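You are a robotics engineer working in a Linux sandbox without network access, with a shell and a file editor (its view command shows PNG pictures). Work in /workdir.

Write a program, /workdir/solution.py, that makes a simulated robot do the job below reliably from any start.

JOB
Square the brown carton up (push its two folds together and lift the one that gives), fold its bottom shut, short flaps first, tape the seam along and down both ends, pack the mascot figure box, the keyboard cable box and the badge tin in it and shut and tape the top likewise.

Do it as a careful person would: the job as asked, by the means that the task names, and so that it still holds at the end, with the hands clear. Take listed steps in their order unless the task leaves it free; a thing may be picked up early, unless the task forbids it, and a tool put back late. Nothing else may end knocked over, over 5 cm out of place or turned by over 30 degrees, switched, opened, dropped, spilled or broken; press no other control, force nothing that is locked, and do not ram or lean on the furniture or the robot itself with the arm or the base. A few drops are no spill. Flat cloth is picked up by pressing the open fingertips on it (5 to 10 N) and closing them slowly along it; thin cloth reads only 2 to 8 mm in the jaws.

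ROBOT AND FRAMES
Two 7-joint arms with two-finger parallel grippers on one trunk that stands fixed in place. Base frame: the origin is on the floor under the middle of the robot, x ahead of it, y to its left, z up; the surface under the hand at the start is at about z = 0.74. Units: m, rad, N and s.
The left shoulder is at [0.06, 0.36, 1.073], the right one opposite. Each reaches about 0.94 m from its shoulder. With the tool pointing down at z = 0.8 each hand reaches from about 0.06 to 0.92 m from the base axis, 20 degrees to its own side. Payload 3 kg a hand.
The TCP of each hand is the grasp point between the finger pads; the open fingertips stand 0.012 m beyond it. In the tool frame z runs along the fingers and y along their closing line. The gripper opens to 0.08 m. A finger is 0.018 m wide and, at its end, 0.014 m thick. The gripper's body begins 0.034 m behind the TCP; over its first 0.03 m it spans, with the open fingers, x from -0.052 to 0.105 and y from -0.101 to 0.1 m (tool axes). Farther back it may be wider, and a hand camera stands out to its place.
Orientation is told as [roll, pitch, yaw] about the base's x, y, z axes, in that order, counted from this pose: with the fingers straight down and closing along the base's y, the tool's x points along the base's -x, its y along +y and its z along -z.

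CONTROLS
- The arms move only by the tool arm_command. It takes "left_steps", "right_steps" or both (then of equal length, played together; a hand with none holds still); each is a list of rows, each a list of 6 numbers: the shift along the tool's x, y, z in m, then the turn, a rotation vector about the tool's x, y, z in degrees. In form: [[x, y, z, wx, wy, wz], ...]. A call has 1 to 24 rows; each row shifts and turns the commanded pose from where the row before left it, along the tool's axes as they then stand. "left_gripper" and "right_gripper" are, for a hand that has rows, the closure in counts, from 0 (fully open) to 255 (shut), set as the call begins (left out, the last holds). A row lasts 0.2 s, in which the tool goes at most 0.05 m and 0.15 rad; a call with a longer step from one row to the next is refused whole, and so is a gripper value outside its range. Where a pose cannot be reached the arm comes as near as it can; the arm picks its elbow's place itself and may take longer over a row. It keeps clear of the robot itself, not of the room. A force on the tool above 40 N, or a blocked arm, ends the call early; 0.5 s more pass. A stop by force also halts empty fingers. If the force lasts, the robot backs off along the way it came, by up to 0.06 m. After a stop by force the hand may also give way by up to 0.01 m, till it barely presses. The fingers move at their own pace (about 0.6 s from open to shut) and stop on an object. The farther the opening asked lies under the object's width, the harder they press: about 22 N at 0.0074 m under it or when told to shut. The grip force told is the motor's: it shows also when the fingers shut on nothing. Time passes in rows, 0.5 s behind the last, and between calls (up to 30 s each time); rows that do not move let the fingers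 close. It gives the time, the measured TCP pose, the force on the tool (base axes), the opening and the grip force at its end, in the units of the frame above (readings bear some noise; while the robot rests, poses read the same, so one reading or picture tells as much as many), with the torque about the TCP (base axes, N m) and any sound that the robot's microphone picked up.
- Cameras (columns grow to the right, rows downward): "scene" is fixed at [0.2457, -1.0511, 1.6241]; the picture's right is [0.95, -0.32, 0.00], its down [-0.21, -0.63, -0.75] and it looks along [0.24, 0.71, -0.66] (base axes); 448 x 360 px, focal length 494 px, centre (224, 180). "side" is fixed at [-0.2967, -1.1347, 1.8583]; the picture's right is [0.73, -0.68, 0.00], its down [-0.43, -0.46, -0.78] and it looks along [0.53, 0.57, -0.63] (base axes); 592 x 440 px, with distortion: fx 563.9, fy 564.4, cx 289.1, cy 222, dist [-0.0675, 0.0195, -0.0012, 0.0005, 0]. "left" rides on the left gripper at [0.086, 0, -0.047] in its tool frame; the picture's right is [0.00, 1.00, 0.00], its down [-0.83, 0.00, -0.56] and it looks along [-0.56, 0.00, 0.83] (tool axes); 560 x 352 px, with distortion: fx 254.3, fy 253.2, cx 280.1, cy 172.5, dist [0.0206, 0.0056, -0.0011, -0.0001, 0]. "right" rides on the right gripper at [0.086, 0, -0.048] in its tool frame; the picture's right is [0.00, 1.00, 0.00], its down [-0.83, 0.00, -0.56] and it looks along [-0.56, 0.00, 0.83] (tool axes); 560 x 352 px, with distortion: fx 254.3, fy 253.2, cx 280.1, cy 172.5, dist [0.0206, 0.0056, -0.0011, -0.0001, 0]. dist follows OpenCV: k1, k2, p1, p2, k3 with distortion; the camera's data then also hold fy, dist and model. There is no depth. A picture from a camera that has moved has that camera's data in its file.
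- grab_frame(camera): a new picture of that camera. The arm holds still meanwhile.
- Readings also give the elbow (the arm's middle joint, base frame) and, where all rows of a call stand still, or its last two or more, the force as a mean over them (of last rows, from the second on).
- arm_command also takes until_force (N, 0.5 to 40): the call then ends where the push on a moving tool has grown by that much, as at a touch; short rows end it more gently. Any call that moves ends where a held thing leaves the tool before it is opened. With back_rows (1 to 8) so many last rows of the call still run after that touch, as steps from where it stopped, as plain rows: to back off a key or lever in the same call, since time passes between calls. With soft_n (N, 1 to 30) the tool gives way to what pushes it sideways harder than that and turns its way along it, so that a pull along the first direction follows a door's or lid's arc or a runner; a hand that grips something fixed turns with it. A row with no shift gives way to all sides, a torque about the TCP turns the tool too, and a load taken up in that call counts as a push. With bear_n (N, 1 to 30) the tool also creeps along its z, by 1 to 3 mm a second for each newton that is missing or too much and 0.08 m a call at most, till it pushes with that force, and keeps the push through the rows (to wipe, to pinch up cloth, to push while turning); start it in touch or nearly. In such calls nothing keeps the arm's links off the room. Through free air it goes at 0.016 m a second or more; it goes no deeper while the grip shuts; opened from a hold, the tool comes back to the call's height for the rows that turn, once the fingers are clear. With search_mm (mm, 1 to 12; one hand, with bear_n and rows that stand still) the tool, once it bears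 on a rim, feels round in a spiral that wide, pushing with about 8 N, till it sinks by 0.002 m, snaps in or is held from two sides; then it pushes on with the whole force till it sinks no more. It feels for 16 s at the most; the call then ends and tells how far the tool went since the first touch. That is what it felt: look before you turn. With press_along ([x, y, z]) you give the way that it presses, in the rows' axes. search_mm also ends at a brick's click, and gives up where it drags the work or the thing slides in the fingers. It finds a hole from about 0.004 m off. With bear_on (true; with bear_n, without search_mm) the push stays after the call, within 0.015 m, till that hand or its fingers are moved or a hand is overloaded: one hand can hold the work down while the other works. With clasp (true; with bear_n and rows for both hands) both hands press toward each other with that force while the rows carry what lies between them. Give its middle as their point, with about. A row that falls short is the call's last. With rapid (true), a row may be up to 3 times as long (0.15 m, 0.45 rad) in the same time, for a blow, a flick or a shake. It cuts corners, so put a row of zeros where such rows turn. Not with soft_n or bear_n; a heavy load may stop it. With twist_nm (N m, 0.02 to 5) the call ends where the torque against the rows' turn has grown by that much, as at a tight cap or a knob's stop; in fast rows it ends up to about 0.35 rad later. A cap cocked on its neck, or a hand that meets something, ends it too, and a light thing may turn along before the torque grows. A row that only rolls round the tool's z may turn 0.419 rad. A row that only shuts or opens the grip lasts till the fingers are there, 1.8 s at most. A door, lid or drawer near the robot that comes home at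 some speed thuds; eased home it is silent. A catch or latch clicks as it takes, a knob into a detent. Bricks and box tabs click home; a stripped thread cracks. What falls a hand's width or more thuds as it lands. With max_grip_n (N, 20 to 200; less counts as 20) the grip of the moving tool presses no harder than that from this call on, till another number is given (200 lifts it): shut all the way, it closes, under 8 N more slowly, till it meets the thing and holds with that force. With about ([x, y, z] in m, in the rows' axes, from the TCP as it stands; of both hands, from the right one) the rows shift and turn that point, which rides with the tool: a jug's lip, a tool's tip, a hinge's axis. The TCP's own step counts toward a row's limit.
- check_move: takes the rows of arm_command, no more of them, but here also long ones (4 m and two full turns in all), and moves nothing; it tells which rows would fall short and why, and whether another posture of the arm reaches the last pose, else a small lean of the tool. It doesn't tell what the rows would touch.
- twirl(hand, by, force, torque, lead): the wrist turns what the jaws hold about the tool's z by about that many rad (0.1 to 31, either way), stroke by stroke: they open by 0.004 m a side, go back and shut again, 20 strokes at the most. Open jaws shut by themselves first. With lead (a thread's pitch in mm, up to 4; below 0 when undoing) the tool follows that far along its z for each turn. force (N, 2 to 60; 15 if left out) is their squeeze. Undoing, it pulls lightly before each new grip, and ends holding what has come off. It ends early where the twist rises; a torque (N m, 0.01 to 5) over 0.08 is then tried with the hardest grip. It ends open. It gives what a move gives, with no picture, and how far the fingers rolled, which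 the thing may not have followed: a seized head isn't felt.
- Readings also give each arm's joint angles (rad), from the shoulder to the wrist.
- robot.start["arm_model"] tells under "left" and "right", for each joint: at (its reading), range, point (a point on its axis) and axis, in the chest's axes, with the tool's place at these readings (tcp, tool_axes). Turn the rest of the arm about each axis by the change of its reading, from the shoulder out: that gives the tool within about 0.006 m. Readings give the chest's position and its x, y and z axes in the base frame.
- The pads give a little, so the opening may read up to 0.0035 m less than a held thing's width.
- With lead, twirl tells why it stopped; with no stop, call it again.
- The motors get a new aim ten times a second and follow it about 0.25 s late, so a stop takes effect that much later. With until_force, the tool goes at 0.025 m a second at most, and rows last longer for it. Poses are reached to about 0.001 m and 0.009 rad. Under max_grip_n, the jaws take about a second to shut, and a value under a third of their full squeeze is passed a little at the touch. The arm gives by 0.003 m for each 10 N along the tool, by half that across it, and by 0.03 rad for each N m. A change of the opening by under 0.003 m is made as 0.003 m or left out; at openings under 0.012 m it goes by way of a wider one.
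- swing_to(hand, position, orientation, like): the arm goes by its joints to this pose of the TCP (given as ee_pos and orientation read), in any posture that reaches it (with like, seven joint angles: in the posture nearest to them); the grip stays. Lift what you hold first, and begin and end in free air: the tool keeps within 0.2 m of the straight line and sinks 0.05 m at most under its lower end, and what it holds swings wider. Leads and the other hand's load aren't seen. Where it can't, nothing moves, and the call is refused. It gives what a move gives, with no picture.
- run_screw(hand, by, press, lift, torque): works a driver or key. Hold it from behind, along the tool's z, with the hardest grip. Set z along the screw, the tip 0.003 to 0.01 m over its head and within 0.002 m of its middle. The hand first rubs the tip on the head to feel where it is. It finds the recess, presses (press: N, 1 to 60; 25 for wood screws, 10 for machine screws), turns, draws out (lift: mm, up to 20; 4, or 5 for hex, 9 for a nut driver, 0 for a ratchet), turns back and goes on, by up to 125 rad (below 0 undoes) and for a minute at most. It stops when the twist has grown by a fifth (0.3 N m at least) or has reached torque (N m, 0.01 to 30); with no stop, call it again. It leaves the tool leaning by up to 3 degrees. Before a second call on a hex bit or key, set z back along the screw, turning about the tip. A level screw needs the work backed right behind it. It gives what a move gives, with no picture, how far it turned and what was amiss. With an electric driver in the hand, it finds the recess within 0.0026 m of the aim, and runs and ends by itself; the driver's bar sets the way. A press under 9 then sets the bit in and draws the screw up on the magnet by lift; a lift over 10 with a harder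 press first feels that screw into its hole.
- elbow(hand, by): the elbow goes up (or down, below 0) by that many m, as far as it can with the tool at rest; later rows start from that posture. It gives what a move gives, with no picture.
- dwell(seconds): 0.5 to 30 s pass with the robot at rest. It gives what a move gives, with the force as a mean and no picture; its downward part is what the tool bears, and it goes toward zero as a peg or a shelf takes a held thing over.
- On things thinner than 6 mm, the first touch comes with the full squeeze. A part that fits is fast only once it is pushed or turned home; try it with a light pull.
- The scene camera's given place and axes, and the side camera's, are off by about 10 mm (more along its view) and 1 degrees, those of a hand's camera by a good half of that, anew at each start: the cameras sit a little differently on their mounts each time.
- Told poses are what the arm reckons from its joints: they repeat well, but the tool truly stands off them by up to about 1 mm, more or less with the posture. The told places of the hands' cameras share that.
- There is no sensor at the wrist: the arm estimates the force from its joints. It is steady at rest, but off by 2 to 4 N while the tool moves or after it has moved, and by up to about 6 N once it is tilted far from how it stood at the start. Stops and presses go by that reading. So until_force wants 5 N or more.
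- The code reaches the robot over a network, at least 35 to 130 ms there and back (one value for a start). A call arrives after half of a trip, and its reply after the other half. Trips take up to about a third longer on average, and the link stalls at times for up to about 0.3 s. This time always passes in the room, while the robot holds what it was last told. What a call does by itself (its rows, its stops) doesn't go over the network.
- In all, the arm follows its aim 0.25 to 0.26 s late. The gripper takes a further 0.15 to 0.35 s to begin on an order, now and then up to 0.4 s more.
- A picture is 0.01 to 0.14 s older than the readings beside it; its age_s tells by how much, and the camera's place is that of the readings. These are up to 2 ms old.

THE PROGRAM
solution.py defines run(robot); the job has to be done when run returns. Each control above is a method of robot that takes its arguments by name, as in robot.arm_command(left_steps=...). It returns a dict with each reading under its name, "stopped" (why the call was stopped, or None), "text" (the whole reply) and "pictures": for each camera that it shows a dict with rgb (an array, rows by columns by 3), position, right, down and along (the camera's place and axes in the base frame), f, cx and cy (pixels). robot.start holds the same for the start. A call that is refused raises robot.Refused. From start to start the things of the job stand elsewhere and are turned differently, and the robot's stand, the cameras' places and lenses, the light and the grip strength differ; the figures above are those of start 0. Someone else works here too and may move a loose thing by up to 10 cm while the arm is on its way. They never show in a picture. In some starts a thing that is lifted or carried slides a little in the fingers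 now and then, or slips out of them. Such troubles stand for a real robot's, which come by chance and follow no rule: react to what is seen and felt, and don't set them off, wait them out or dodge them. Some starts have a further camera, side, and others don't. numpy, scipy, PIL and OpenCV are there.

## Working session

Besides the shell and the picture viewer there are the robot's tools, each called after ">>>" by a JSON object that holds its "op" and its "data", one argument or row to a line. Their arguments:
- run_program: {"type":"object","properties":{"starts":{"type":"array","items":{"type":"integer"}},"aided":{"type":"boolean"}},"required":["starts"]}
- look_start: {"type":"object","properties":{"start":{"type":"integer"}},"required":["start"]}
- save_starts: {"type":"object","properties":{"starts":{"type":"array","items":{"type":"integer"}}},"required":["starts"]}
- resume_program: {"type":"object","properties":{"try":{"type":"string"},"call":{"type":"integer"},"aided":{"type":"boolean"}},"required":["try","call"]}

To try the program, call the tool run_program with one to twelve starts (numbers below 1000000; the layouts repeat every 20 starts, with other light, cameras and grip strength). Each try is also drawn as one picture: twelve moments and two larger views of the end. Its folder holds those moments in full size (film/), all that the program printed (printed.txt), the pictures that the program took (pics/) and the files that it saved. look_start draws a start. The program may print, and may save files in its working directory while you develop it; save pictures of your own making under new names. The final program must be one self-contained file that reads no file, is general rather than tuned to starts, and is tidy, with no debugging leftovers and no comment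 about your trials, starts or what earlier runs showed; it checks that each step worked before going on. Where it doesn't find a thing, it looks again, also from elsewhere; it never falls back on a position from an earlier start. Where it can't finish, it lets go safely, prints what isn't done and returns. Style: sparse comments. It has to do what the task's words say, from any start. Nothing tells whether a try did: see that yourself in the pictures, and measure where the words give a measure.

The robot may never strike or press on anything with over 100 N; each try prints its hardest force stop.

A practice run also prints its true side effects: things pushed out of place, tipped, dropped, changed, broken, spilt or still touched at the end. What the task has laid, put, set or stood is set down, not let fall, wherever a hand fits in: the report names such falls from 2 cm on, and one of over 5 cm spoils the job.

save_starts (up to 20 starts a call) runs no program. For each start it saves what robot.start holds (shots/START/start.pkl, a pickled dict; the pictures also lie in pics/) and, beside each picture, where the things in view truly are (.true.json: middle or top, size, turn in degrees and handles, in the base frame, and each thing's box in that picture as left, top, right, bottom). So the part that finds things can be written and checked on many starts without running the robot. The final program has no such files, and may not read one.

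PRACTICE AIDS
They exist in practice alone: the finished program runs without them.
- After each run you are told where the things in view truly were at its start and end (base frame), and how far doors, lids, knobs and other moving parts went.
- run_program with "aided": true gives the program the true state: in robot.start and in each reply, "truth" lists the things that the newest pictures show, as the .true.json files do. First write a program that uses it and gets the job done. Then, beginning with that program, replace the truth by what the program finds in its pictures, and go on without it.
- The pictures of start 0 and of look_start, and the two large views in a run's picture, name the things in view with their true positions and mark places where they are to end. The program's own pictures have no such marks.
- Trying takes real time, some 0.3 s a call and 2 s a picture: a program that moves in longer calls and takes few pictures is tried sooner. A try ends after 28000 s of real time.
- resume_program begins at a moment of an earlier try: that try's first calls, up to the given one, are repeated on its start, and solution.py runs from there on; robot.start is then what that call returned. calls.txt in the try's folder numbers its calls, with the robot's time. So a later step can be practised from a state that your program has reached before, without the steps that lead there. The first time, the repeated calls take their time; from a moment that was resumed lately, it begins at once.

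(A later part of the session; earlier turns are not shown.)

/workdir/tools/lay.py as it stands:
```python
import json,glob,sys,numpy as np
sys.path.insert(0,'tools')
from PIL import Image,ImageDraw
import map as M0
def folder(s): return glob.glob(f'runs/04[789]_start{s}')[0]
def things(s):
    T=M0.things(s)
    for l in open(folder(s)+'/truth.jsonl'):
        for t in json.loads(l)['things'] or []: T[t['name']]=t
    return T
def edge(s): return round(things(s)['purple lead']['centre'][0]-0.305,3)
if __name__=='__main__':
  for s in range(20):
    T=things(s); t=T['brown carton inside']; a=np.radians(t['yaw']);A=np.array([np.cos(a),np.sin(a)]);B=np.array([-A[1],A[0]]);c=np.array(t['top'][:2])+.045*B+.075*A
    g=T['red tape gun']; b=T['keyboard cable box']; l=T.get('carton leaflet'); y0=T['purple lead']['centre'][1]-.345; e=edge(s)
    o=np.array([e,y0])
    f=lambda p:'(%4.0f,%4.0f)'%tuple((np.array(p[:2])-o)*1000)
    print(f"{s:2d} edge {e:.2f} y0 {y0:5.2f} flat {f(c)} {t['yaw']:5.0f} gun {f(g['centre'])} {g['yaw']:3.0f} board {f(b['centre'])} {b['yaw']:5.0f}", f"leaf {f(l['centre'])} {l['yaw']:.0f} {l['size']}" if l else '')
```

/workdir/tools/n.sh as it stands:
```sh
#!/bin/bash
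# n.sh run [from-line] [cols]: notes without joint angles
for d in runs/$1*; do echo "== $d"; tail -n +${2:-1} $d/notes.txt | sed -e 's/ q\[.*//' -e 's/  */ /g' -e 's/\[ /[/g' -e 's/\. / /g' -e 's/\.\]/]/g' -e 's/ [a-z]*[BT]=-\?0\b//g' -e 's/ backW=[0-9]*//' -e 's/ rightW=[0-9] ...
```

```bash
cd /workdir; tools/n.sh 073_start20 1 110 | grep -v share | cut -c1-120
```

```text
== runs/073_start20
0 ==== survey | t=0 F[0 0 0][0 0 0] C[0.515, -0.175, 0.742] -90.0 0 leftW=2
18 survey (0.515,-0.251,-90) (0.537,-0.526,10) (0.445,0.007,-6) (0.462,0.100,170) (0.478,0.194,-0) (0.461,0.10
18 ==== square | t=14 F[-2 -1 1][-2 0 -0] C[0.515, -0.175, 0.742] -90.0 0 leftW=2
23 SPOT flat carton (0.516,-0.250,-90) err 0,1,0.3 | t=28 F[-2 -2 1][-0 -2 -0] C[0.515, -0.175, 0.742] -90.0 0
23 flat (0.516,-0.250,-90) -0.002 (0.604,-0.236,-105) 0.012 | t=28 F[-2 -2 1][-0 -2 -0] C[0.515, -0.175, 0.742
23 slide (0.611,-0.254,-101) | t=28 F[-2 -2 1][-0 -2 -0] C[0.515, -0.175, 0.742] -90.0 0 leftW=2
26 LATE (0.516,-0.250,-90) 0.001 err -0,1,0.1 | t=32 F[-0 -2 0][-2 -1 -1] C[0.515, -0.175, 0.742] -90.0 0 left
34 SPOT flat carton (0.608,-0.253,-100) err -2,1,0.0 | t=41 F[-2 0 0][-2 1 -1] C[0.62, -0.181, 0.742] -100.0 0
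34 flat (0.608,-0.253,-100) 0.002 (0.622,-0.242,-100) 0.015 | t=41 F[-2 0 0][-2 1 -1] C[0.62, -0.181, 0.742] -
34 slide (0.622,-0.242,-100) | t=41 F[-2 0 0][-2 1 -1] C[0.62, -0.181, 0.742] -100.0 0 leftW=2
37 LATE (0.608,-0.254,-100) 0.001 err -0,1,-0.0 | t=45 F[0 -1 -0][0 2 0] C[0.62, -0.181, 0.742] -100.0 0 leftW
45 SPOT flat carton (0.621,-0.242,-100) err -1,-0,-0.1 | t=53 F[0 -1 1][-2 2 1] C[0.634, -0.17, 0.742] -100.0 
45 flat (0.621,-0.242,-100) 0.015 (0.622,-0.242,-100) 0.015 | t=53 F[0 -1 1][-2 2 1] C[0.634, -0.17, 0.742] -1
45 stand (0.561,-0.230,-90) 0.030 | t=53 F[0 -1 1][-2 2 1] C[0.634, -0.17, 0.742] -100.0 0 leftW=2
48 LATE (0.623,-0.241,-100) 0.002 err -3,1,-0.3 | t=56 F[-1 -2 -0][0 2 -1] C[0.634, -0.17, 0.742] -100.0 0 lef
50 beside [-0.2 -0.4 0.4] [-0.1 0.5 0.6] | t=59 F[-2 1 2][-2 0 -1] C[0.634, -0.17, 0.742] -100.0 0 leftW=2
52 pressed [5 12.5 0.3] [-3 -12.2 -0.3] | t=62 F[2 25 5][-6 -24 2] C[0.636, -0.168, 0.742] -101.0 0 leftW=2
53 lifted [0.9 1 -0.2] [-0.5 -1.8 0.6] | t=65 F[1 3 0][-2 -4 -2] C[0.635, -0.169, 0.743] -100.0 1 leftW=39
55 diamond [1.3 2.9 1.2] [-0.1 -3.2 2.4] | t=72 F[-4 6 1][-5 -4 4] C[0.629, -0.196, 0.817] -101.0 46 leftW=135
56 stood [1.1 2.1 0.6] [0.1 -3.6 0.1] | t=78 F[-7 2 3][-4 -6 1] C[0.483, -0.226, 0.866] -137.0 90 leftW=135
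63 SPOT carton (0.559,-0.230,51) err 1,-0,0.2 | t=88 F[0 -1 -0][-0 -0 0] C[0.492, -0.192, 0.866] -129.0 90 lef
63 ==== foldB | t=88 F[0 -1 -0][-0 -0 0] C[0.492, -0.192, 0.866] -129.0 90 leftW=98
66 SPOT carton (0.558,-0.230,51) err 1,0,0.3 | t=91 F[-1 -1 -1][-0 -1 1] C[0.492, -0.192, 0.866] -129.0 90 lef
66 home (0.474,-0.230,88) 0.009 -0.153 | t=91 F[-1 -1 -1][-0 -1 1] C[0.492, -0.192, 0.866] -129.0 90 leftW=98
71 pinch 0.003 | t=102 F[-2 -1 1][-1 1 -1] C[0.491, -0.191, 0.866] -129.0 90 leftW=90
81 SPOT carton (0.471,-0.245,88) err 1,1,0.2 | t=113 F[0 0 0][-3 -0 -1] C[0.395, -0.239, 0.866] -92.0 90 leftW
81 home (0.474,-0.230,88) 0.009 -0.002 | t=113 F[0 0 0][-3 -0 -1] C[0.395, -0.239, 0.866] -92.0 90 leftW=87
86 pinch 0.003 | t=121 F[1 0 0][-1 -0 -1] C[0.394, -0.239, 0.866] -92.0 90 leftW=87
96 SPOT carton (0.472,-0.230,88) err 1,1,0.3 | t=132 F[-2 -2 0][-0 0 -0] C[0.397, -0.224, 0.866] -92.0 90 back
96 home (0.474,-0.230,88) 0.009 0.009 | t=132 F[-2 -2 0][-0 0 -0] C[0.397, -0.224, 0.866] -92.0 90 backT=1 lef
102 shorts [0.8 -1.1 4.4] [0.7 -0.1 2.5] | t=144 F[-3 -2 9][-1 2 8] C[0.398, -0.231, 0.866] -91.0 90 backT=1 l
110 SPOT carton (0.473,-0.233,89) err -1,0,-0.3 | t=152 F[-2 -1 -1][-1 1 -2] C[0.397, -0.23, 0.866] -91.0 90 f
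110 home (0.474,-0.230,88) 0.009 0.006 | t=152 F[-2 -1 -1][-1 1 -2] C[0.397, -0.23, 0.866] -91.0 90 frontT=1 l
116 far pinched 0.003 [-0 0.2 1.1] | t=165 F[-6 -2 1][0 0 4] C[0.397, -0.23, 0.866] -91.0 90 backT=1 frontT=1 
122 near pinched 0.003 | t=176 F[-11 -2 4][-4 3 -1] C[0.396, -0.231, 0.866] -91.0 90 backB=66 backT=1 frontT=1
131 creased [-1.3 -0.1 4.6] [1.7 0.3 3.9] | t=198 F[-7 1 12][3 0 8] C[0.396, -0.231, 0.866] -91.0 90 backB=90 
138 SPOT carton (0.473,-0.232,89) err 0,-0,-0.1 | t=206 F[1 -2 -1][0 0 -0] C[0.396, -0.231, 0.866] -91.0 90 ba
138 ==== tapeB | t=206 F[1 -2 -1][0 0 -0] C[0.396, -0.231, 0.866] -91.0 90 backB=44 frontB=44 frontT=1 leftB=8
141 SPOT carton (0.473,-0.232,89) err 0,0,-0.1 | t=208 F[0 -2 -0][-0 1 -0] C[0.396, -0.231, 0.866] -91.0 90 ba
141 taping (0.510,-0.237,123) 0.031 -0.011 | t=208 F[0 -2 -0][-0 1 -0] C[0.396, -0.231, 0.866] -91.0 90 backB=
147 turned [-1.8 2.7 -1.4] [2.5 -3.5 1.7] | t=220 F[-9 8 0][4 -9 -2] C[0.441, -0.282, 0.866] -57.0 90 backB=44
155 SPOT carton (0.505,-0.240,123) err 1,-0,-0.3 | t=229 F[-2 -2 1][-1 0 -0] C[0.441, -0.282, 0.866] -57.0 90 
155 tape 0.023 0.000 | t=229 F[-2 -2 1][-1 0 -0] C[0.441, -0.282, 0.866] -57.0 90 backB=44 frontB=44 frontT=1 
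155 taping (0.510,-0.237,123) 0.031 0.026 | t=229 F[-2 -2 1][-1 0 -0] C[0.441, -0.282, 0.866] -57.0 90 backB=4
160 SPOT tape gun (0.536,-0.527,10) err 1,-2,0.1 | t=238 F[-1 -2 0][0 2 -2] C[0.441, -0.282, 0.866] -57.0 90 b
164 ring [26.3 0.9 0.5 -0.2] 45 45 | t=243 F[0 -3 -0][-1 2 -1] C[0.441, -0.282, 0.866] -57.0 90 backB=44 front
164 HOLD 0 [26.3 0.9 0 -0.2] true [26.2 1.9 0.3] | t=243 F[0 -3 -0][-1 2 -1] C[0.441, -0.282, 0.866] -57.0 90 
168 ring [26.3 -0.1 2.6 -0 ] 45 45 | t=250 F[0 -1 -0][-3 2 -3] C[0.441, -0.282, 0.866] -57.0 90 backB=44 front
168 HOLD 2 [26.3 -0.1 0 -0 ] true [27.6 0.9 1.2] | t=250 F[0 -1 -0][-3 2 -3] C[0.441, -0.282, 0.866] -57.0 90 
169 LATE (0.507,-0.241,123) 0.002 err -1,-1,-0.1 | t=250 F[0 -1 -0][-3 2 -3] C[0.441, -0.282, 0.866] -57.0 90 
174 held [0.3 -1.2 8.1] | t=259 F[-4 2 14][-2 2 -5] C[0.441, -0.282, 0.866] -57.0 90 backB=90 backT=1 frontB=9
175 ring [25.8 -0.2 2.2 -0.2] 45 45 | t=259 F[-4 2 14][-2 2 -5] C[0.441, -0.282, 0.866] -57.0 90 backB=90 back
175 HOLD 2 [25.8 -0.2 0 -0.2] true [26.8 0.8 0.6] | t=259 F[-4 2 14][-2 2 -5] C[0.441, -0.282, 0.866] -57.0 90
176 roll [-137 -48 -48] [0.2 -0.5 1 ] | t=261 F[-4 2 14][-3 4 -3] C[0.441, -0.282, 0.866] -57.0 90 backB=90 ba
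177 roll [-114 -30 -48] rip [1 -3.7 0.7] | t=263 F[-4 2 14][1 -2 -4] C[0.44, -0.282, 0.866] -57.0 90 backB=90 
178 roll [-114 -6 -48] riprip [0.5 -3.4 0.8] | t=264 F[-4 2 14][0 -5 -7] C[0.44, -0.282, 0.866] -57.0 90 backB
180 roll [-106 4.5 -22 ] ripriprip [-0.3 -1.4 -0 ] | t=271 F[-4 1 14][-2 2 -2] C[0.44, -0.282, 0.866] -57.0 90
181 roll [-50 3.5 -18 ] ripripriprip, rip [-0.6 -0.9 1.2] | t=274 F[-3 1 13][-3 3 2] C[0.44, -0.282, 0.866] -5
183 roll [30 3.5 -18 ] ripripriprip, riprip, rip [-0.9 -1.2 0.8] | t=279 F[-5 3 11][-2 2 4] C[0.44, -0.282, 0.
185 parted snap | t=282 F[-6 3 12][-4 2 -4] C[0.44, -0.282, 0.866] -57.0 90 backB=90 backT=1 frontB=90 frontT=
189 ring [25.9 0.6 0.9 -0 ] 45 45 | t=290 F[-2 -1 -1][-1 1 -6] C[0.44, -0.281, 0.866] -57.0 90 backB=90 backT=
189 HOLD 0 [25.9 0.6 0 -0 ] true [26.1 2.5 -0.2] | t=290 F[-2 -1 -1][-1 1 -6] C[0.44, -0.281, 0.866] -57.0 90 
191 laid [-33.7 -23.4 36 ] | t=294 F[-2 -1 -1][-0 1 -2] C[0.44, -0.281, 0.866] -57.0 90 backB=90 backT=1 front
195 SPOT tape gun (0.537,-0.529,10) err 1,-2,0.3 | t=298 F[-1 -0 -1][0 1 -1] C[0.44, -0.281, 0.866] -57.0 90 b
202 SPOT carton (0.505,-0.238,124) err 0,-1,0.5 | t=307 F[0 0 0][-1 1 -0] C[0.44, -0.281, 0.866] -57.0 90 back
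202 tape 1.000 1.000 | t=307 F[0 0 0][-1 1 -0] C[0.44, -0.281, 0.866] -57.0 90 backB=90 backT=1 frontB=90 fron
202 tape 1.000 1.000 | t=307 F[0 0 0][-1 1 -0] C[0.44, -0.281, 0.866] -57.0 90 backB=90 backT=1 frontB=90 fron
202 taping (0.510,-0.237,123) 0.031 0.027 | t=307 F[0 0 0][-1 1 -0] C[0.44, -0.281, 0.866] -57.0 90 backB=90 b
208 turned [4.1 3.9 -0.1] [-2.8 -2.1 0.1] | t=322 F[9 7 -0][-9 -6 2] C[0.447, -0.142, 0.867] -146.0 90 backB=9
216 SPOT carton (0.490,-0.207,34) err -0,-0,0.2 | t=331 F[0 -2 0][-0 3 -1] C[0.447, -0.143, 0.866] -146.0 90 b
222 turned [5.3 4.2 0.4] [-3.4 -1.5 -0.7] | t=346 F[10 3 2][-11 -4 -1] C[0.561, -0.172, 0.867] 123.0 90 backB=
230 SPOT carton (0.494,-0.216,123) err 0,1,-0.4 | t=356 F[-1 -0 1][-1 -0 -1] C[0.559, -0.174, 0.866] 123.0 90 
230 tape 0.569 0.000 | t=356 F[-1 -0 1][-1 -0 -1] C[0.559, -0.174, 0.866] 123.0 90 backB=90 frontB=90 frontT=1
230 taping (0.510,-0.225,123) 0.031 0.019 | t=356 F[-1 -0 1][-1 -0 -1] C[0.559, -0.174, 0.866] 123.0 90 backB=
235 SPOT tape gun (0.537,-0.529,10) err 1,-2,0.1 | t=365 F[-0 -1 2][-1 2 -1] C[0.559, -0.174, 0.866] 123.0 90 
239 ring [26.2 0.4 1.2 -0.1] 45 45 | t=370 F[-1 -1 2][1 2 2] C[0.559, -0.174, 0.866] 123.0 90 backB=90 frontB=
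239 HOLD 0 [26.2 0.4 0 -0.1] true [26.3 2.2 0 ] | t=370 F[-1 -1 2][1 2 2] C[0.559, -0.174, 0.866] 123.0 90 bac
243 ring [25.8 0 2.1 -0.1] 45 45 | t=379 F[-0 -1 2][-0 3 -4] C[0.559, -0.174, 0.866] 123.0 90 backB=90 frontB=
243 HOLD 2 [25.8 0 0 -0.1] true [27.1 1.5 0.3] | t=379 F[-0 -1 2][-0 3 -4] C[0.559, -0.174, 0.866] 123.0 90 ba
244 LATE (0.494,-0.217,122) 0.001 err -1,1,-0.6 | t=379 F[-0 -1 2][-0 3 -4] C[0.559, -0.174, 0.866] 123.0 90 b
249 held [0.7 -0.2 8.3] | t=386 F[-5 2 14][-1 1 -5] C[0.56, -0.174, 0.866] 123.0 90 backB=90 frontB=90 frontT=
250 ring [25.6 -0.6 2 0 ] 45 46 | t=386 F[-5 2 14][-1 1 -5] C[0.56, -0.174, 0.866] 123.0 90 backB=90 frontB=90
250 HOLD 2 [25.6 -0.6 0 0 ] true [26.9 1.8 0.9] | t=386 F[-5 2 14][-1 1 -5] C[0.56, -0.174, 0.866] 123.0 90 ba
251 roll [-137 -48 -48] snap [1.4 -0.7 0.5] | t=388 F[-5 2 15][-4 2 -4] C[0.559, -0.174, 0.866] 123.0 90 backB
252 roll [-114 -30 -48] rip [1 -4.3 0.8] | t=391 F[-5 2 15][-0 -2 -6] C[0.559, -0.174, 0.866] 123.0 90 backB=9
253 roll [-114 -6 -48] riprip [0.7 -3.6 0.3] | t=392 F[-4 1 14][0 -2 -4] C[0.559, -0.174, 0.866] 123.0 90 back
255 roll [-106 4.5 -22 ] ripriprip [0.7 -0.7 -0.1] | t=399 F[-4 1 14][-0 0 -2] C[0.559, -0.174, 0.866] 123.0 9
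256 roll [-50 3.5 -18 ] ripripriprip, rip [0.4 -0.9 1.6] | t=402 F[-4 1 14][-2 1 3] C[0.559, -0.174, 0.866] 12
258 roll [30 3.5 -18 ] ripripriprip, riprip, rip [0.3 -1.6 1.1] | t=406 F[-2 1 8][-4 2 4] C[0.559, -0.174, 0.8
260 parted snap | t=410 F[-3 2 9][-2 4 -4] C[0.559, -0.174, 0.866] 123.0 90 backB=90 frontB=90 frontT=1 leftB=
264 ring [26.4 0.6 0.7 -0.1] 45 45 | t=418 F[-2 -1 0][-0 2 -7] C[0.559, -0.174, 0.866] 123.0 90 backB=90 front
264 HOLD 0 [26.4 0.6 0 -0.1] true [26.3 2.4 -0.7] | t=418 F[-2 -1 0][-0 2 -7] C[0.559, -0.174, 0.866] 123.0 90
266 laid [-33.1 -22.7 36.2] | t=422 F[-2 0 -0][-2 0 -2] C[0.559, -0.174, 0.866] 123.0 90 backB=90 frontB=90 fr
270 SPOT tape gun (0.538,-0.528,10) err 0,-2,0.0 | t=426 F[-2 -0 -1][-1 1 -1] C[0.559, -0.174, 0.866] 123.0 90
277 SPOT carton (0.494,-0.216,123) err -0,1,-0.3 | t=436 F[-2 -0 1][-1 1 0] C[0.559, -0.174, 0.866] 123.0 90 b
277 tape 1.000 1.000 | t=436 F[-2 -0 1][-1 1 0] C[0.559, -0.174, 0.866] 123.0 90 backB=90 frontB=90 frontT=1 l
277 tape 1.000 1.000 | t=436 F[-2 -0 1][-1 1 0] C[0.559, -0.174, 0.866] 123.0 90 backB=90 frontB=90 frontT=1 l
277 ==== flip | t=436 F[-2 -0 1][-1 1 0] C[0.559, -0.174, 0.866] 123.0 90 backB=90 frontB=90 frontT=1 leftB=90
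280 SPOT carton (0.494,-0.216,123) err -0,1,-0.3 | t=438 F[-2 -1 1][-1 1 0] C[0.559, -0.174, 0.866] 123.0 90 b
280 flip (0.477,-0.230,77) 0.016 | t=438 F[-2 -1 1][-1 1 0] C[0.559, -0.174, 0.866] 123.0 90 backB=90 frontB=9
286 turned [1.3 4 -1.2] [-0.1 -3.2 1.4] | t=450 F[-2 11 0][0 -10 -1] C[0.549, -0.216, 0.866] 90.0 90 backB=90 
294 SPOT carton (0.472,-0.216,90) err -0,0,-0.1 | t=459 F[-0 -1 2][-1 1 1] C[0.549, -0.216, 0.866] 90.0 90 bac
294 flip (0.618,-0.242,77) 0.018 | t=459 F[-0 -1 2][-1 1 1] C[0.549, -0.216, 0.866] 90.0 90 backB=90 frontB=90
301 clasp [0.6 3.8 -0 ] [0.1 -6 0.7] | t=477 F[-9 10 5][-4 -10 2] C[0.55, -0.221, 0.867] 90.0 90 backB=90 fron
302 turned [2.7 4.8 -0.7] [-0.2 -4.9 -0.2] | t=482 F[-6 6 1][-5 -5 -0] C[0.573, -0.234, 0.755] 78.0 2 backB=90
307 clasp [2.3 3.9 0.1] [0.2 -5.9 -0.3] | t=494 F[-9 4 4][-6 -6 0] C[0.57, -0.236, 0.742] 78.0 0 backB=90 fron
308 turned [2.5 4.5 -1.3] [0.6 -5.5 -0.6] | t=499 F[-8 5 2][-4 -5 1] C[0.409, -0.216, 0.796] 77.0 86 backB=90 
316 SPOT carton (0.481,-0.232,77) err -0,-0,0.0 | t=512 F[0 2 2][0 0 -2] C[0.406, -0.214, 0.792] 77.0 90 backB
316 ==== masc | t=512 F[0 2 2][0 0 -2] C[0.406, -0.214, 0.792] 77.0 90 backB=90 frontB=90 frontT=1 leftB=90 le
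319 SPOT carton (0.481,-0.231,77) err -0,-1,-0.1 | t=514 F[0 -0 1][-1 -0 -2] C[0.406, -0.214, 0.792] 77.0 90 b
319 home (0.474,-0.230,88) 0.009 -0.025 | t=514 F[0 -0 1][-1 -0 -2] C[0.406, -0.214, 0.792] 77.0 90 backB=90 f
324 pinch 0.003 | t=522 F[-1 -0 -0][-1 2 -1] C[0.406, -0.214, 0.792] 77.0 90 backB=90 frontB=90 leftB=90 leftW
334 SPOT carton (0.472,-0.230,88) err 1,0,0.1 | t=532 F[1 -3 0][-1 1 1] C[0.396, -0.228, 0.792] 88.0 90 backB=
334 home (0.474,-0.230,88) 0.009 0.009 | t=532 F[1 -3 0][-1 1 1] C[0.396, -0.228, 0.792] 88.0 90 backB=90 fron
339 SPOT mascot figure box (0.446,0.008,-5) err -2,-0,-0.3 | t=541 F[-3 2 1][-1 3 -0] C[0.396, -0.228, 0.792] 
341 LATE (0.445,0.008,175) 0.001 err 3,1,-0.1 | t=544 F[1 -1 2][-2 3 -1] C[0.396, -0.228, 0.792] 88.0 90 backB
345 STOP stopped in row 4 (left hand): the held thing left the tool; the commanded pose is now the measured on
345 TROUBLE stopped in row 4 (left hand): the held thing left the tool; the commanded pose is now the measured
354 SPOT carton (0.472,-0.230,88) err 1,0,0.1 | t=562 F[0 -0 1][-2 1 -0] C[0.396, -0.228, 0.792] 88.0 90 backB
354 home (0.474,-0.218,88) 0.010 0.010 | t=562 F[0 -0 1][-2 1 -0] C[0.396, -0.228, 0.792] 88.0 90 backB=90 fro
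359 SPOT mascot figure box (0.464,0.005,175) err 0,-0,0.1 | t=571 F[-1 2 2][-2 1 -0] C[0.396, -0.228, 0.792] 8
361 LATE (0.463,0.006,-5) 0.002 err -2,0,-0.3 | t=573 F[0 -2 2][-2 2 -1] C[0.396, -0.228, 0.792] 88.0 90 backB
365 picked mascot figure box 0.051 | t=581 F[0 -0 0][-2 3 -0] C[0.396, -0.228, 0.792] 88.0 90 backB=90 frontB=
366 LATE (0.473,-0.229,88) 0.002 err 1,-0,-0.3 | t=581 F[0 -0 0][-2 3 -0] C[0.396, -0.228, 0.792] 88.0 90 back
370 placed mascot figure box [-38.6 -11 94.6] | t=597 F[-2 -1 2][-0 3 -1] C[0.396, -0.228, 0.792] 88.0 90 back
374 inside purple 1694.531 | t=602 F[-2 -2 -0][-2 1 -1] C[0.396, -0.228, 0.792] 88.0 90 backB=90 frontB=90 lef
374 ==== keyb | t=602 F[-2 -2 -0][-2 1 -1] C[0.396, -0.228, 0.792] 88.0 90 backB=90 frontB=90 leftB=90 leftW=9
380 SPOT carton (0.472,-0.230,88) err 1,0,-0.0 | t=608 F[-2 -1 -0][-1 2 -1] C[0.396, -0.228, 0.792] 88.0 90 ba
380 home (0.485,-0.195,91) 0.025 0.010 | t=608 F[-2 -1 -0][-1 2 -1] C[0.396, -0.228, 0.792] 88.0 90 backB=90 f
385 SPOT keyboard cable box (0.461,0.102,171) err 2,0,-0.0 | t=617 F[-2 1 -0][-1 1 -0] C[0.396, -0.228, 0.792]
387 LATE (0.460,0.101,171) 0.002 err 3,1,0.5 | t=620 F[-2 -1 4][-0 3 -1] C[0.396, -0.228, 0.792] 88.0 90 backB
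391 STOP stopped in row 4 (left hand): the held thing left the tool; the commanded pose is now the measured on
391 TROUBLE stopped in row 4 (left hand): the held thing left the tool; the commanded pose is now the measured
400 SPOT carton (0.472,-0.230,88) err 1,0,0.0 | t=639 F[-1 0 0][-1 2 1] C[0.396, -0.228, 0.792] 88.0 90 backB=
400 home (0.485,-0.195,91) 0.025 0.010 | t=639 F[-1 0 0][-1 2 1] C[0.396, -0.228, 0.792] 88.0 90 backB=90 fron
405 SPOT keyboard cable box (0.479,0.100,-10) err -1,0,0.1 | t=648 F[-0 -0 -1][-2 1 -1] C[0.396, -0.228, 0.792
407 LATE (0.477,0.099,-10) 0.002 err -3,-0,0.0 | t=650 F[-1 -0 3][-0 2 -1] C[0.396, -0.228, 0.792] 88.0 90 bac
411 picked keyboard cable box 0.049 | t=658 F[1 -1 1][-1 2 -0] C[0.396, -0.228, 0.792] 88.0 90 backB=90 frontB
412 LATE (0.473,-0.229,88) 0.002 err 2,-0,-0.3 | t=658 F[1 -1 1][-1 2 -0] C[0.396, -0.228, 0.792] 88.0 90 back
416 placed keyboard cable box [-36.8 17.8 93.5] | t=673 F[0 -1 3][-3 2 0] C[0.396, -0.235, 0.792] 88.0 90 back
420 inside teal 1050.056 | t=678 F[-1 -1 3][-3 3 2] C[0.396, -0.235, 0.792] 88.0 90 backB=90 frontB=90 leftB=9
420 ==== badg | t=678 F[-1 -1 3][-3 3 2] C[0.396, -0.235, 0.792] 88.0 90 backB=90 frontB=90 leftB=90 leftT=-1 
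426 SPOT carton (0.472,-0.238,88) err -0,1,0.1 | t=683 F[-2 -2 -0][-1 -1 0] C[0.396, -0.235, 0.792] 88.0 90 ba
426 home (0.485,-0.195,91) 0.025 0.003 | t=683 F[-2 -2 -0][-1 -1 0] C[0.396, -0.235, 0.792] 88.0 90 backB=90 f
431 SPOT badge tin (0.477,0.196,-0) err 0,1,9.0 | t=690 F[1 -3 2][-2 2 -0] C[0.396, -0.235, 0.792] 88.0 90 bac
433 LATE (0.477,0.195,-0) 0.001 err 0,0,9.0 | t=692 F[1 0 1][-0 2 -1] C[0.396, -0.235, 0.792] 88.0 90 backB=90
437 picked badge tin 0.053 | t=699 F[0 -2 1][-3 2 0] C[0.396, -0.235, 0.792] 88.0 90 backB=90 frontB=90 leftB=
438 LATE (0.473,-0.237,88) 0.002 err 1,-0,-0.1 | t=699 F[0 -2 1][-3 2 0] C[0.396, -0.235, 0.792] 88.0 90 backB
442 placed badge tin [-40.1 -2 88.2] | t=712 F[0 1 2][-3 1 0] C[0.396, -0.235, 0.792] 88.0 90 backB=90 frontB=
446 inside red 0.000 | t=717 F[-1 1 0][-2 2 -0] C[0.396, -0.235, 0.792] 88.0 90 backB=90 frontB=90 leftB=90 le
448 inside red 0.000 | t=718 F[-1 -1 1][-2 1 0] C[0.396, -0.235, 0.792] 88.0 90 backB=90 frontB=90 leftB=90 le
450 inside red 8.438 | t=720 F[-0 1 1][-1 1 1] C[0.396, -0.235, 0.792] 88.0 90 backB=90 frontB=90 leftB=90 lef
456 SPOT carton (0.472,-0.238,88) err -0,1,0.1 | t=725 F[-1 -1 2][-2 -0 -0] C[0.396, -0.235, 0.792] 88.0 90 ba
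456 home (0.485,-0.195,91) 0.025 0.004 | t=725 F[-1 -1 2][-2 -0 -0] C[0.396, -0.235, 0.792] 88.0 90 backB=90 f
461 SPOT badge tin None ? | t=733 F[-0 1 2][-0 1 -0] C[0.396, -0.235, 0.792] 88.0 90 backB=90 frontB=90 leftB=
464 SPOT badge tin None ? | t=735 F[1 -1 2][-1 1 0] C[0.396, -0.235, 0.792] 88.0 90 backB=90 frontB=90 leftB=9
485 SPOT badge tin None ? | t=754 F[0 -1 1][0 0 0] C[0.396, -0.235, 0.792] 88.0 90 backB=90 frontB=90 leftB=90
505 SPOT badge tin None ? | t=773 F[-1 -1 2][-1 1 -1] C[0.396, -0.235, 0.792] 88.0 90 backB=90 frontB=90 leftB
522 TROUBLE the badge tin is not seen | t=789 F[-3 -0 2][-1 0 -2] C[0.396, -0.235, 0.792] 88.0 90 backB=90 fro
529 SPOT carton (0.472,-0.238,88) err -0,1,0.1 | t=798 F[0 -1 2][2 2 -1] C[0.396, -0.235, 0.792] 88.0 90 backB
529 home (0.485,-0.195,91) 0.025 0.004 | t=798 F[0 -1 2][2 2 -1] C[0.396, -0.235, 0.792] 88.0 90 backB=90 fron
534 SPOT badge tin None ? | t=805 F[1 -1 2][-2 3 -0] C[0.396, -0.235, 0.792] 88.0 90 backB=90 frontB=90 leftB=
537 SPOT badge tin None ? | t=806 F[-2 -0 2][-3 3 -1] C[0.396, -0.235, 0.792] 88.0 90 backB=90 frontB=90 leftB
558 SPOT badge tin None ? | t=825 F[0 -0 1][-1 0 -1] C[0.396, -0.235, 0.792] 88.0 90 backB=90 frontB=90 leftB=
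578 SPOT badge tin None ? | t=845 F[0 -0 2][-2 0 0] C[0.396, -0.235, 0.792] 88.0 90 backB=90 frontB=90 leftB=9
595 TROUBLE the badge tin is not seen | t=861 F[-1 -1 2][1 -0 -1] C[0.396, -0.235, 0.792] 88.0 90 backB=90 fro
602 SPOT carton (0.472,-0.237,88) err 0,1,0.1 | t=870 F[-2 -1 2][0 3 -0] C[0.396, -0.235, 0.792] 88.0 90 backB
602 home (0.485,-0.195,91) 0.025 0.004 | t=870 F[-2 -1 2][0 3 -0] C[0.396, -0.235, 0.792] 88.0 90 backB=90 fro
607 SPOT badge tin None ? | t=876 F[0 -0 2][-2 1 0] C[0.396, -0.235, 0.792] 88.0 90 backB=90 frontB=90 leftB=9
610 SPOT badge tin None ? | t=878 F[1 -1 2][-2 2 -1] C[0.396, -0.235, 0.792] 88.0 90 backB=90 frontB=90 leftB=
631 SPOT badge tin None ? | t=897 F[-1 -2 1][-1 0 1] C[0.396, -0.235, 0.792] 88.0 90 backB=90 frontB=90 leftB=
651 SPOT badge tin None ? | t=919 F[-1 -2 3][-2 0 -1] C[0.396, -0.235, 0.792] 88.0 90 backB=90 frontB=90 leftB
668 TROUBLE the badge tin is not seen | t=935 F[-2 -0 -1][-3 3 1] C[0.396, -0.235, 0.792] 88.0 90 backB=90 fro
```

```bash
cd /workdir && cat > tools/g.sh <<'EOF'
#!/bin/bash
# g.sh run pattern [cols]: matching notes, without forces/truth unless cols given
for d in runs/$1*; do echo "== $d"; grep -E "$2" $d/notes.txt | { if [ -z "$3" ]; then sed -e 's/ | t=.*//'; else sed -e 's/ q\[.*//' | cut -c1-$3; fi; } | sed -e 's/  */ /g' -e 's/\[ /[/g' -e 's/\. / /g' -e 's/\.\]/]/g' | cut -c1-${3:-130}; done
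EOF
chmod +x tools/g.sh; tools/g.sh 073 "placed|picked|inside|STOP|HEARD|REFUSED| tape [01]"; ls runs/073_start20
```

```text
== runs/073_start20
155 tape 0.023 0.000
202 tape 1.000 1.000
202 tape 1.000 1.000
230 tape 0.569 0.000
277 tape 1.000 1.000
277 tape 1.000 1.000
345 STOP stopped in row 4 (left hand): the held thing left the tool; the commanded pose is now the measured one []
365 picked mascot figure box 0.051
370 placed mascot figure box [-38.6 -11 94.6]
374 inside purple 1694.531
391 STOP stopped in row 4 (left hand): the held thing left the tool; the commanded pose is now the measured one []
411 picked keyboard cable box 0.049
416 placed keyboard cable box [-36.8 17.8 93.5]
420 inside teal 1050.056
437 picked badge tin 0.053
442 placed badge tin [-40.1 -2 88.2]
446 inside red 0.000
448 inside red 0.000
450 inside red 8.438
== runs/073_start22
129 tape 0.148 0.000
176 tape 0.999 1.000
176 tape 0.999 1.000
204 tape 0.545 0.000
251 tape 1.000 1.000
251 tape 1.000 1.000
319 picked mascot figure box 0.050
324 placed mascot figure box [-37.4 -13.3 95.2]
328 inside purple 355.315
345 picked keyboard cable box 0.048
350 placed keyboard cable box [-37.4 16.5 93.3]
354 inside teal 302.186
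371 picked badge tin 0.053
376 placed badge tin [-39.1 -4.5 87.6]
380 inside red 0.000
382 inside red 0.000
384 inside red 199.564
== runs/073_start27
144 tape 0.069 0.000
191 tape 1.000 1.000
191 tape 1.000 1.000
219 tape 0.571 0.000
266 tape 1.000 1.000
266 tape 1.000 1.000
334 picked mascot figure box 0.050
339 placed mascot figure box [-37.9 -15.6 95 ]
343 inside purple 1161.589
360 picked keyboard cable box 0.049
365 placed keyboard cable box [-38.4 14.1 93.5]
369 inside teal 640.696
386 picked badge tin 0.053
391 placed badge tin [-39 -5.9 88.1]
395 inside red 0.000
397 inside red 0.000
399 inside red 59.906
== runs/073_start30
118 tape 0.000 0.000
165 tape 1.000 1.000
165 tape 1.000 1.000
193 tape 0.577 0.000
240 tape 1.000 0.993
240 tape 1.000 0.993
293 picked mascot figure box 0.051
298 placed mascot figure box [-38.9 -11 94.3]
302 inside purple 751.280
319 picked keyboard cable box 0.049
324 placed keyboard cable box [-37.1 19.6 93.5]
328 inside teal 530.367
345 picked badge tin 0.053
350 placed badge tin [-40 -1.2 88.1]
354 inside red 0.000
356 inside red 0.000
358 inside red 60.302
== runs/073_start35
39 STOP None ['left hand out of reach, approached as far as the arm canrow 2 (row 2: the arm would meet the other arm; short by 0.
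180 tape 0.021 0.000
227 tape 1.000 1.000
227 tape 1.000 1.000
255 tape 0.580 0.000
302 tape 1.000 1.000
302 tape 1.000 1.000
400 TROUBLE the mascot figure box cannot be picked up
450 TROUBLE the mascot figure box cannot be picked up
500 TROUBLE the mascot figure box cannot be picked up
== runs/073_start36
129 tape 0.000 0.000
176 tape 1.000 1.000
176 tape 1.000 1.000
204 tape 0.584 0.000
251 tape 1.000 1.000
251 tape 1.000 1.000
322 picked mascot figure box 0.051
327 placed mascot figure box [-39.3 -11.4 93.4]
331 inside purple 726.460
356 picked keyboard cable box 0.049
361 placed keyboard cable box [-37.4 18.1 93.8]
365 inside teal 506.320
382 picked badge tin 0.053
387 placed badge tin [-39.2 -2.5 88.3]
391 inside red 0.000
393 inside red 0.000
395 inside red 28.564
calls.txt
film
film.png
looks.jsonl
notes.txt
pics
printed.txt
rows.jsonl
solution.py
state_badg.pkl
state_flip.pkl
state_foldB.pkl
state_keyb.pkl
state_masc.pkl
state_square.pkl
state_survey.pkl
state_tapeB.pkl
truth.jsonl
```

View /workdir/runs/073_start22/film.png

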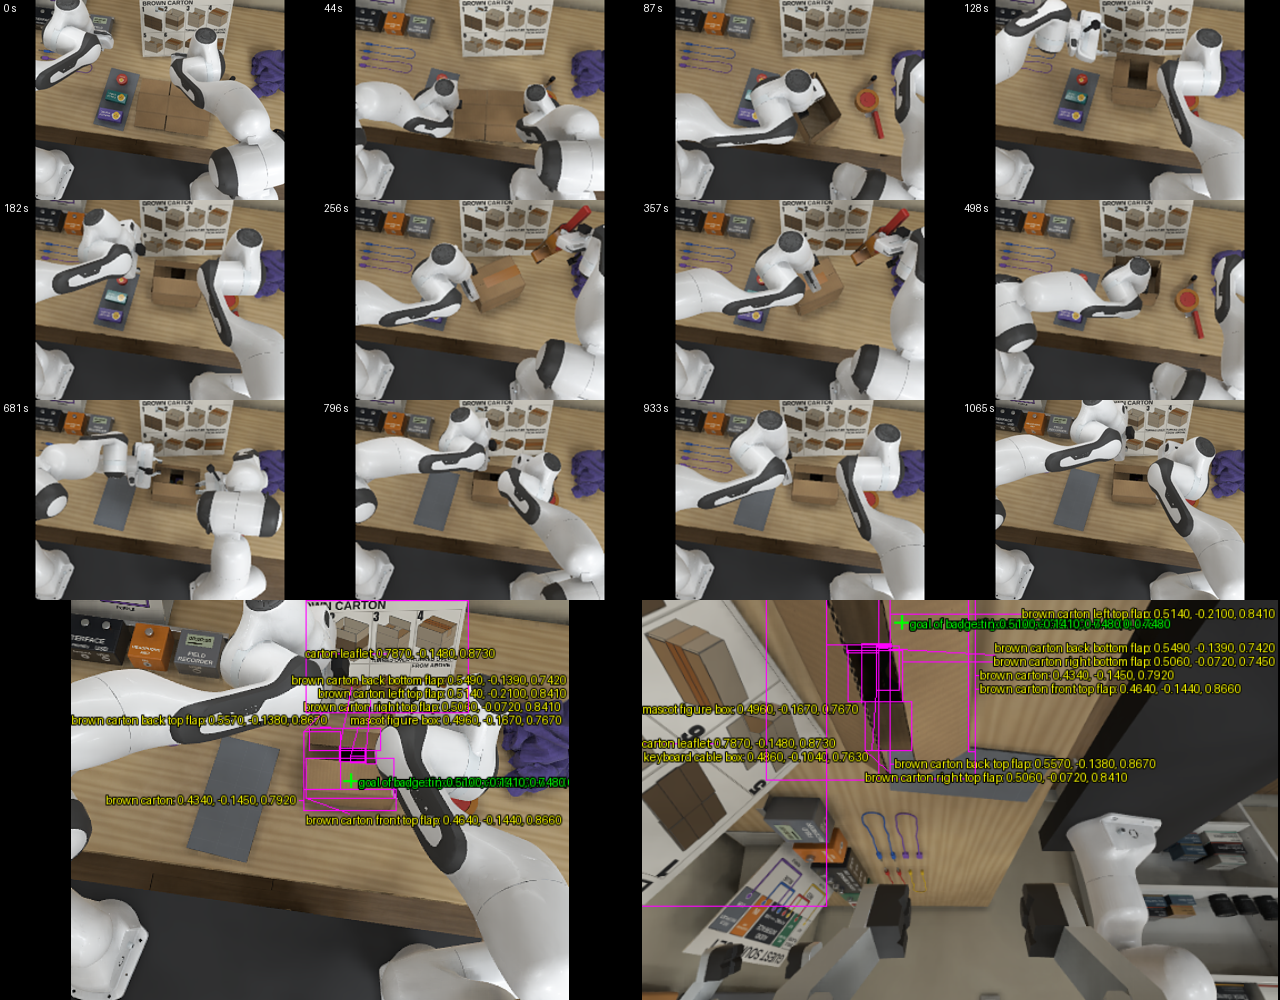

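```bash
cd /workdir && awk '/==== foldT/{f=1} f' runs/073_start22/notes.txt | sed -e 's/ | t=.*\] [-0-9.]* 90/ |/' -e 's/ q\[.*//' -e 's/ [a-z]*[BW]=[-0-9]*//g' -e 's/  */ /g' | cut -c1-150 | head -36; awk '/==== masc/{f=1} f' runs/073_start35/notes.txt | sed -e 's/ | t=.*//' -e 's/  */ /g' | cut -c1-150 | head -30; sed -n 345,362p runs/073_start35/calls.txt | cut -c1-220
```

```text
384 ==== foldT | backT=-1 frontT=1 leftT=-1 rightT=-2
390 share top 0.889 [-0.3 -3. -0.8 0.4 -1.7] | backT=-1 frontT=1 leftT=-1 rightT=-2
390 SPOT carton (0.508,-0.147,91) err -1,0,0.1 | backT=-1 frontT=1 leftT=-1 rightT=-2
390 home (0.521,-0.091,94) 0.021 0.015 | backT=-1 frontT=1 leftT=-1 rightT=-2
396 shorts [ 0.8 -2.3 7.6] [0.1 1.6 2.7] | backT=-1 frontT=1 leftT=121 rightT=112
404 share top 0.911 [-0. 57.1 61.1 2.3 -2. ] | backT=-1 frontT=1 leftT=61 rightT=57
404 SPOT carton (0.509,-0.149,91) err -2,0,-0.0 | backT=-1 frontT=1 leftT=61 rightT=57
404 home (0.521,-0.091,94) 0.021 0.015 | backT=-1 frontT=1 leftT=61 rightT=57
410 far pinched 0.003 [0.3 0. 1.2] | backT=0 frontT=1 leftT=96 rightT=95
417 near pinched 0.003 | backT=66 frontT=-0 leftT=88 rightT=88
426 creased [-1.4 0. 4.1] [ 2.4 -0. 4.2] | backT=90 frontT=90 leftT=90 rightT=90
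433 share top 0.812 [-0. 86.6 87.1 42.4 27.5] | backT=44 frontT=44 leftT=86 rightT=86
433 SPOT carton (0.509,-0.144,91) err -1,0,0.2 | backT=44 frontT=44 leftT=86 rightT=86
437 creased [-1.1 -0.1 3.9] [ 1.4 -0.1 4.2] | backT=90 frontT=90 leftT=90 rightT=90
444 share top 0.810 [-0. 87. 87.1 44.9 27.6] | backT=46 frontT=46 leftT=87 rightT=87
444 SPOT carton (0.510,-0.144,91) err -1,0,0.3 | backT=46 frontT=46 leftT=87 rightT=87
448 creased [-1.2 0.2 3.9] [ 1.6 -0.1 4.1] | backT=90 frontT=90 leftT=90 rightT=90
455 share top 0.808 [-0. 87.4 87.5 47.2 27.4] | backT=48 frontT=48 leftT=87 rightT=87
455 SPOT carton (0.509,-0.144,91) err -1,0,0.4 | backT=48 frontT=48 leftT=87 rightT=87
459 creased [-0.9 -0. 4. ] [ 1.2 -0.5 4.2] | backT=90 frontT=90 leftT=90 rightT=90
466 share top 0.792 [ 0. 87. 87.5 48.3 27.5] | backT=49 frontT=49 leftT=87 rightT=87
466 SPOT carton (0.509,-0.143,91) err -2,0,-0.6 | backT=49 frontT=49 leftT=87 rightT=87
470 creased [-1. 0.2 4.1] [ 1.4 -0.2 4.3] | backT=90 frontT=90 leftT=90 rightT=90
477 share top 0.795 [ 0. 87.2 87.3 48.8 27.4] | backT=50 frontT=50 leftT=87 rightT=87
477 SPOT carton (0.509,-0.143,91) err -2,0,-0.6 | backT=50 frontT=50 leftT=87 rightT=87
481 creased [-1. -0.2 4. ] [ 1.1 -0. 4.2] | backT=90 frontT=90 leftT=90 rightT=90
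482 TROUBLE the flaps do not stay folded | backT=50 frontT=50 leftT=87 rightT=87
491 share top 0.787 [ 0. 87.4 87.3 48.9 27.5] | backT=50 frontT=50 leftT=87 rightT=87
491 SPOT carton (0.509,-0.143,92) err -1,-1,-0.3 | backT=50 frontT=50 leftT=87 rightT=87
495 creased [-0.8 -0.1 3.9] [ 0.9 -0.1 4.2] | backT=90 frontT=90 leftT=90 rightT=90
502 share top 0.785 [ 0. 87.4 87.4 50. 27.3] | backT=51 frontT=51 leftT=87 rightT=87
502 SPOT carton (0.509,-0.143,92) err -1,-0,-0.3 | backT=51 frontT=51 leftT=87 rightT=87
506 creased [-1. 0. 4.] [ 1.6 -0.1 4.3] | backT=90 frontT=90 leftT=90 rightT=90
513 share top 0.794 [ 0. 87.2 87.3 50.5 27.4] | backT=51 frontT=51 leftT=87 rightT=87
513 SPOT carton (0.509,-0.143,92) err -1,-1,-0.3 | backT=51 frontT=51 leftT=87 rightT=87
517 creased [-1.2 -0.2 4. ] [ 1.1 -0.2 4.3] | backT=90 frontT=90 leftT=90 rightT=90
341 ==== masc
344 share top 0.904 [-0.1 -1.4 -0.5 0.4 -1.4]
344 SPOT carton (0.484,-0.171,93) err 1,2,-0.2
344 home (0.474,-0.218,91) 0.015 -0.022
349 pinch 0.003
359 share top 0.906 [-0.2 -1.4 -0.8 -0.8 -1.3]
359 SPOT carton (0.472,-0.219,91) err 0,2,0.0
359 home (0.474,-0.218,91) 0.015 0.015
364 share purple 0.863
364 share purple 0.860
364 SPOT mascot figure box (0.405,0.229,11) err -2,1,-0.7
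366 share purple 0.765
366 share purple 0.784
366 LATE (0.406,0.229,11) 0.001 err -1,-0,-0.9
372 share purple 0.895
372 share purple 0.895
372 SPOT mascot figure box (0.406,0.199,12) err -1,1,0.6
374 share purple 0.858
374 share purple 0.863
374 LATE (0.405,0.198,11) 0.001 err -2,0,0.4
380 share purple 0.850
380 share purple 0.850
380 SPOT mascot figure box (0.405,0.198,11) err -2,0,0.0
382 share purple 0.877
382 share purple 0.878
382 LATE (0.405,0.197,11) 0.001 err -2,-0,0.3
388 share purple 0.855
388 share purple 0.854
388 SPOT mascot figure box (0.405,0.198,11) err -2,0,0.1
390 share purple 0.841
345 540.1 s swing_to
346 542.2 s swing_to
347 543.4 s arm_command
348 545.3 s arm_command
349 547.0 s arm_command
350 548.8 s arm_command
351 549.8 s arm_command
352 551.3 s arm_command
353 552.2 s arm_command
354 553.4 s arm_command
355 555.6 s swing_to
356 556.9 s swing_to
357 558.8 s arm_command
358 558.9 s grab_frame
359 559.0 s grab_frame
360 561.0 s swing_to
361 561.8 s arm_command
362 565.8 s swing_to
```

```bash
cd /workdir && cat tools/penv.py; ls tools
```

```text
import sys,os,pickle,time; sys.path.insert(0,'tools')
from data import *
def note(*a): pass
for f in ('base','shapes','view','sight'):
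    if os.path.exists(f'src/{f}.py'): exec(compile(open(f'src/{f}.py').read(),f'src/{f}.py','exec'))
np.set_printoptions(precision=2,suppress=True,linewidth=170)
def survey_run(s): return Run(os.path.basename(glob.glob(f'runs/04[789]_start{s}')[0]))
def raw_views(R,ks): return [View(R.cam(k),R.picture(k),getattr(R,"widths",{}).get(k,.08)) for k in ks]
import lay
def P(t): return Place(*t['centre'][:2],t['yaw'])
def true_layout(s):
    T=lay.things(s); t=T['brown carton inside']; l=T.get('carton leaflet')
    return dict(flat=Place(*t['top'][:2],t['yaw']).moved(.075,.045),gun=P(T['red tape gun']),tray=P(T['keyboard cable box']),foot=l and P(l).moved(0,-.0965),edge=lay.edge(s),**{n:P(T[n]) for n in ITEMS})
def mounted_views(R,ks,e=None):
    e=e or pickle.load(open(R.d+'/mount.pkl','rb')); V=raw_views(R,ks)
    for v in V: v.eye,v.axes=v.mounted(e[v.hand])
    return V
NOTES=[]
def note(*a): NOTES.append(a)
class Data(Run):
    def __init__(s,name):
        Run.__init__(s,name); V=raw_views(s,sorted(s.files)[:10]); f=s.d+'/mount.pkl'
        if not os.path.exists(f): pickle.dump(mount_errors(V),open(f,'wb'))
        s.e=pickle.load(open(f,'rb')); s.tt={h:table_tint([v for v in V if v.hand==h]) for h in HANDS}
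    def views(s,ks):
        V=raw_views(s,ks)
        for v in V: v.correct(s.e[v.hand],s.tt[v.hand])
        return V
def err(p,t,per=360):
    if t is None or p is None: return 'n/a'
    d=p.at()-t.at(); return f'{d@t.u*1000:4.1f},{d@t.v*1000:4.1f},{wrap(p.yaw-t.yaw,per):4.1f}'
def draw(v,lines,faces):
    im=v.rgb.copy(); i,p=stations(lines,.004); P=points_on(lines,i,p); q=np.round(v.project(P[v.sees(P,faces)])).astype(int); im[q[:,1],q[:,0]]=(0,255,255); return im
def draw(v,lines,faces,pad=25,scale=2):
    i,p=stations(lines,.006); P=points_on(lines,i,p); s=v.sees(P,faces); P=P[s]; q=v.project(P)
    _,e,f=v.edges_near(P,directions(lines)[i][s],2); good=f&(np.linalg.norm(e-q,axis=1)<1.5)
    im=cv2.resize(v.rgb,None,fx=scale,fy=scale,interpolation=cv2.INTER_CUBIC); Q=np.round((q+.5)*scale-.5).astype(int)
    for (x,y),g in zip(Q,good): im[y:y+2,x:x+2]=(0,255,255) if g else (255,0,255)
    lo=np.maximum(Q.min(0)-pad,0); hi=Q.max(0)+pad; return im[lo[1]:hi[1],lo[0]:hi[0]]
at.py
ba0.py
base.py
clear.py
crop.py
data.py
e1.py
e2.py
e3.py
ed.py
emu.py
env.py
g.sh
g0.py
g1.py
geo.py
homes.json
homes.py
ik1.py
ik2.py
last.py
lay.py
map.py
mm.sh
mock.py
mont.py
n.sh
penv.py
plan0.py
q.sh
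r11.py
reach.py
reach10.py
reach2.py
reach3.py
reach4.py
reach5.py
reach6.py
reach7.py
reach8.py
reach9.py
res.sh
sc1.py
sc10.py
sc11.py
sc12.py
sc13.py
sc14.py
sc2.py
sc3.py
sc4.py
sc5.py
sc6.py
sc7.py
sc8.py
sc9.py
```

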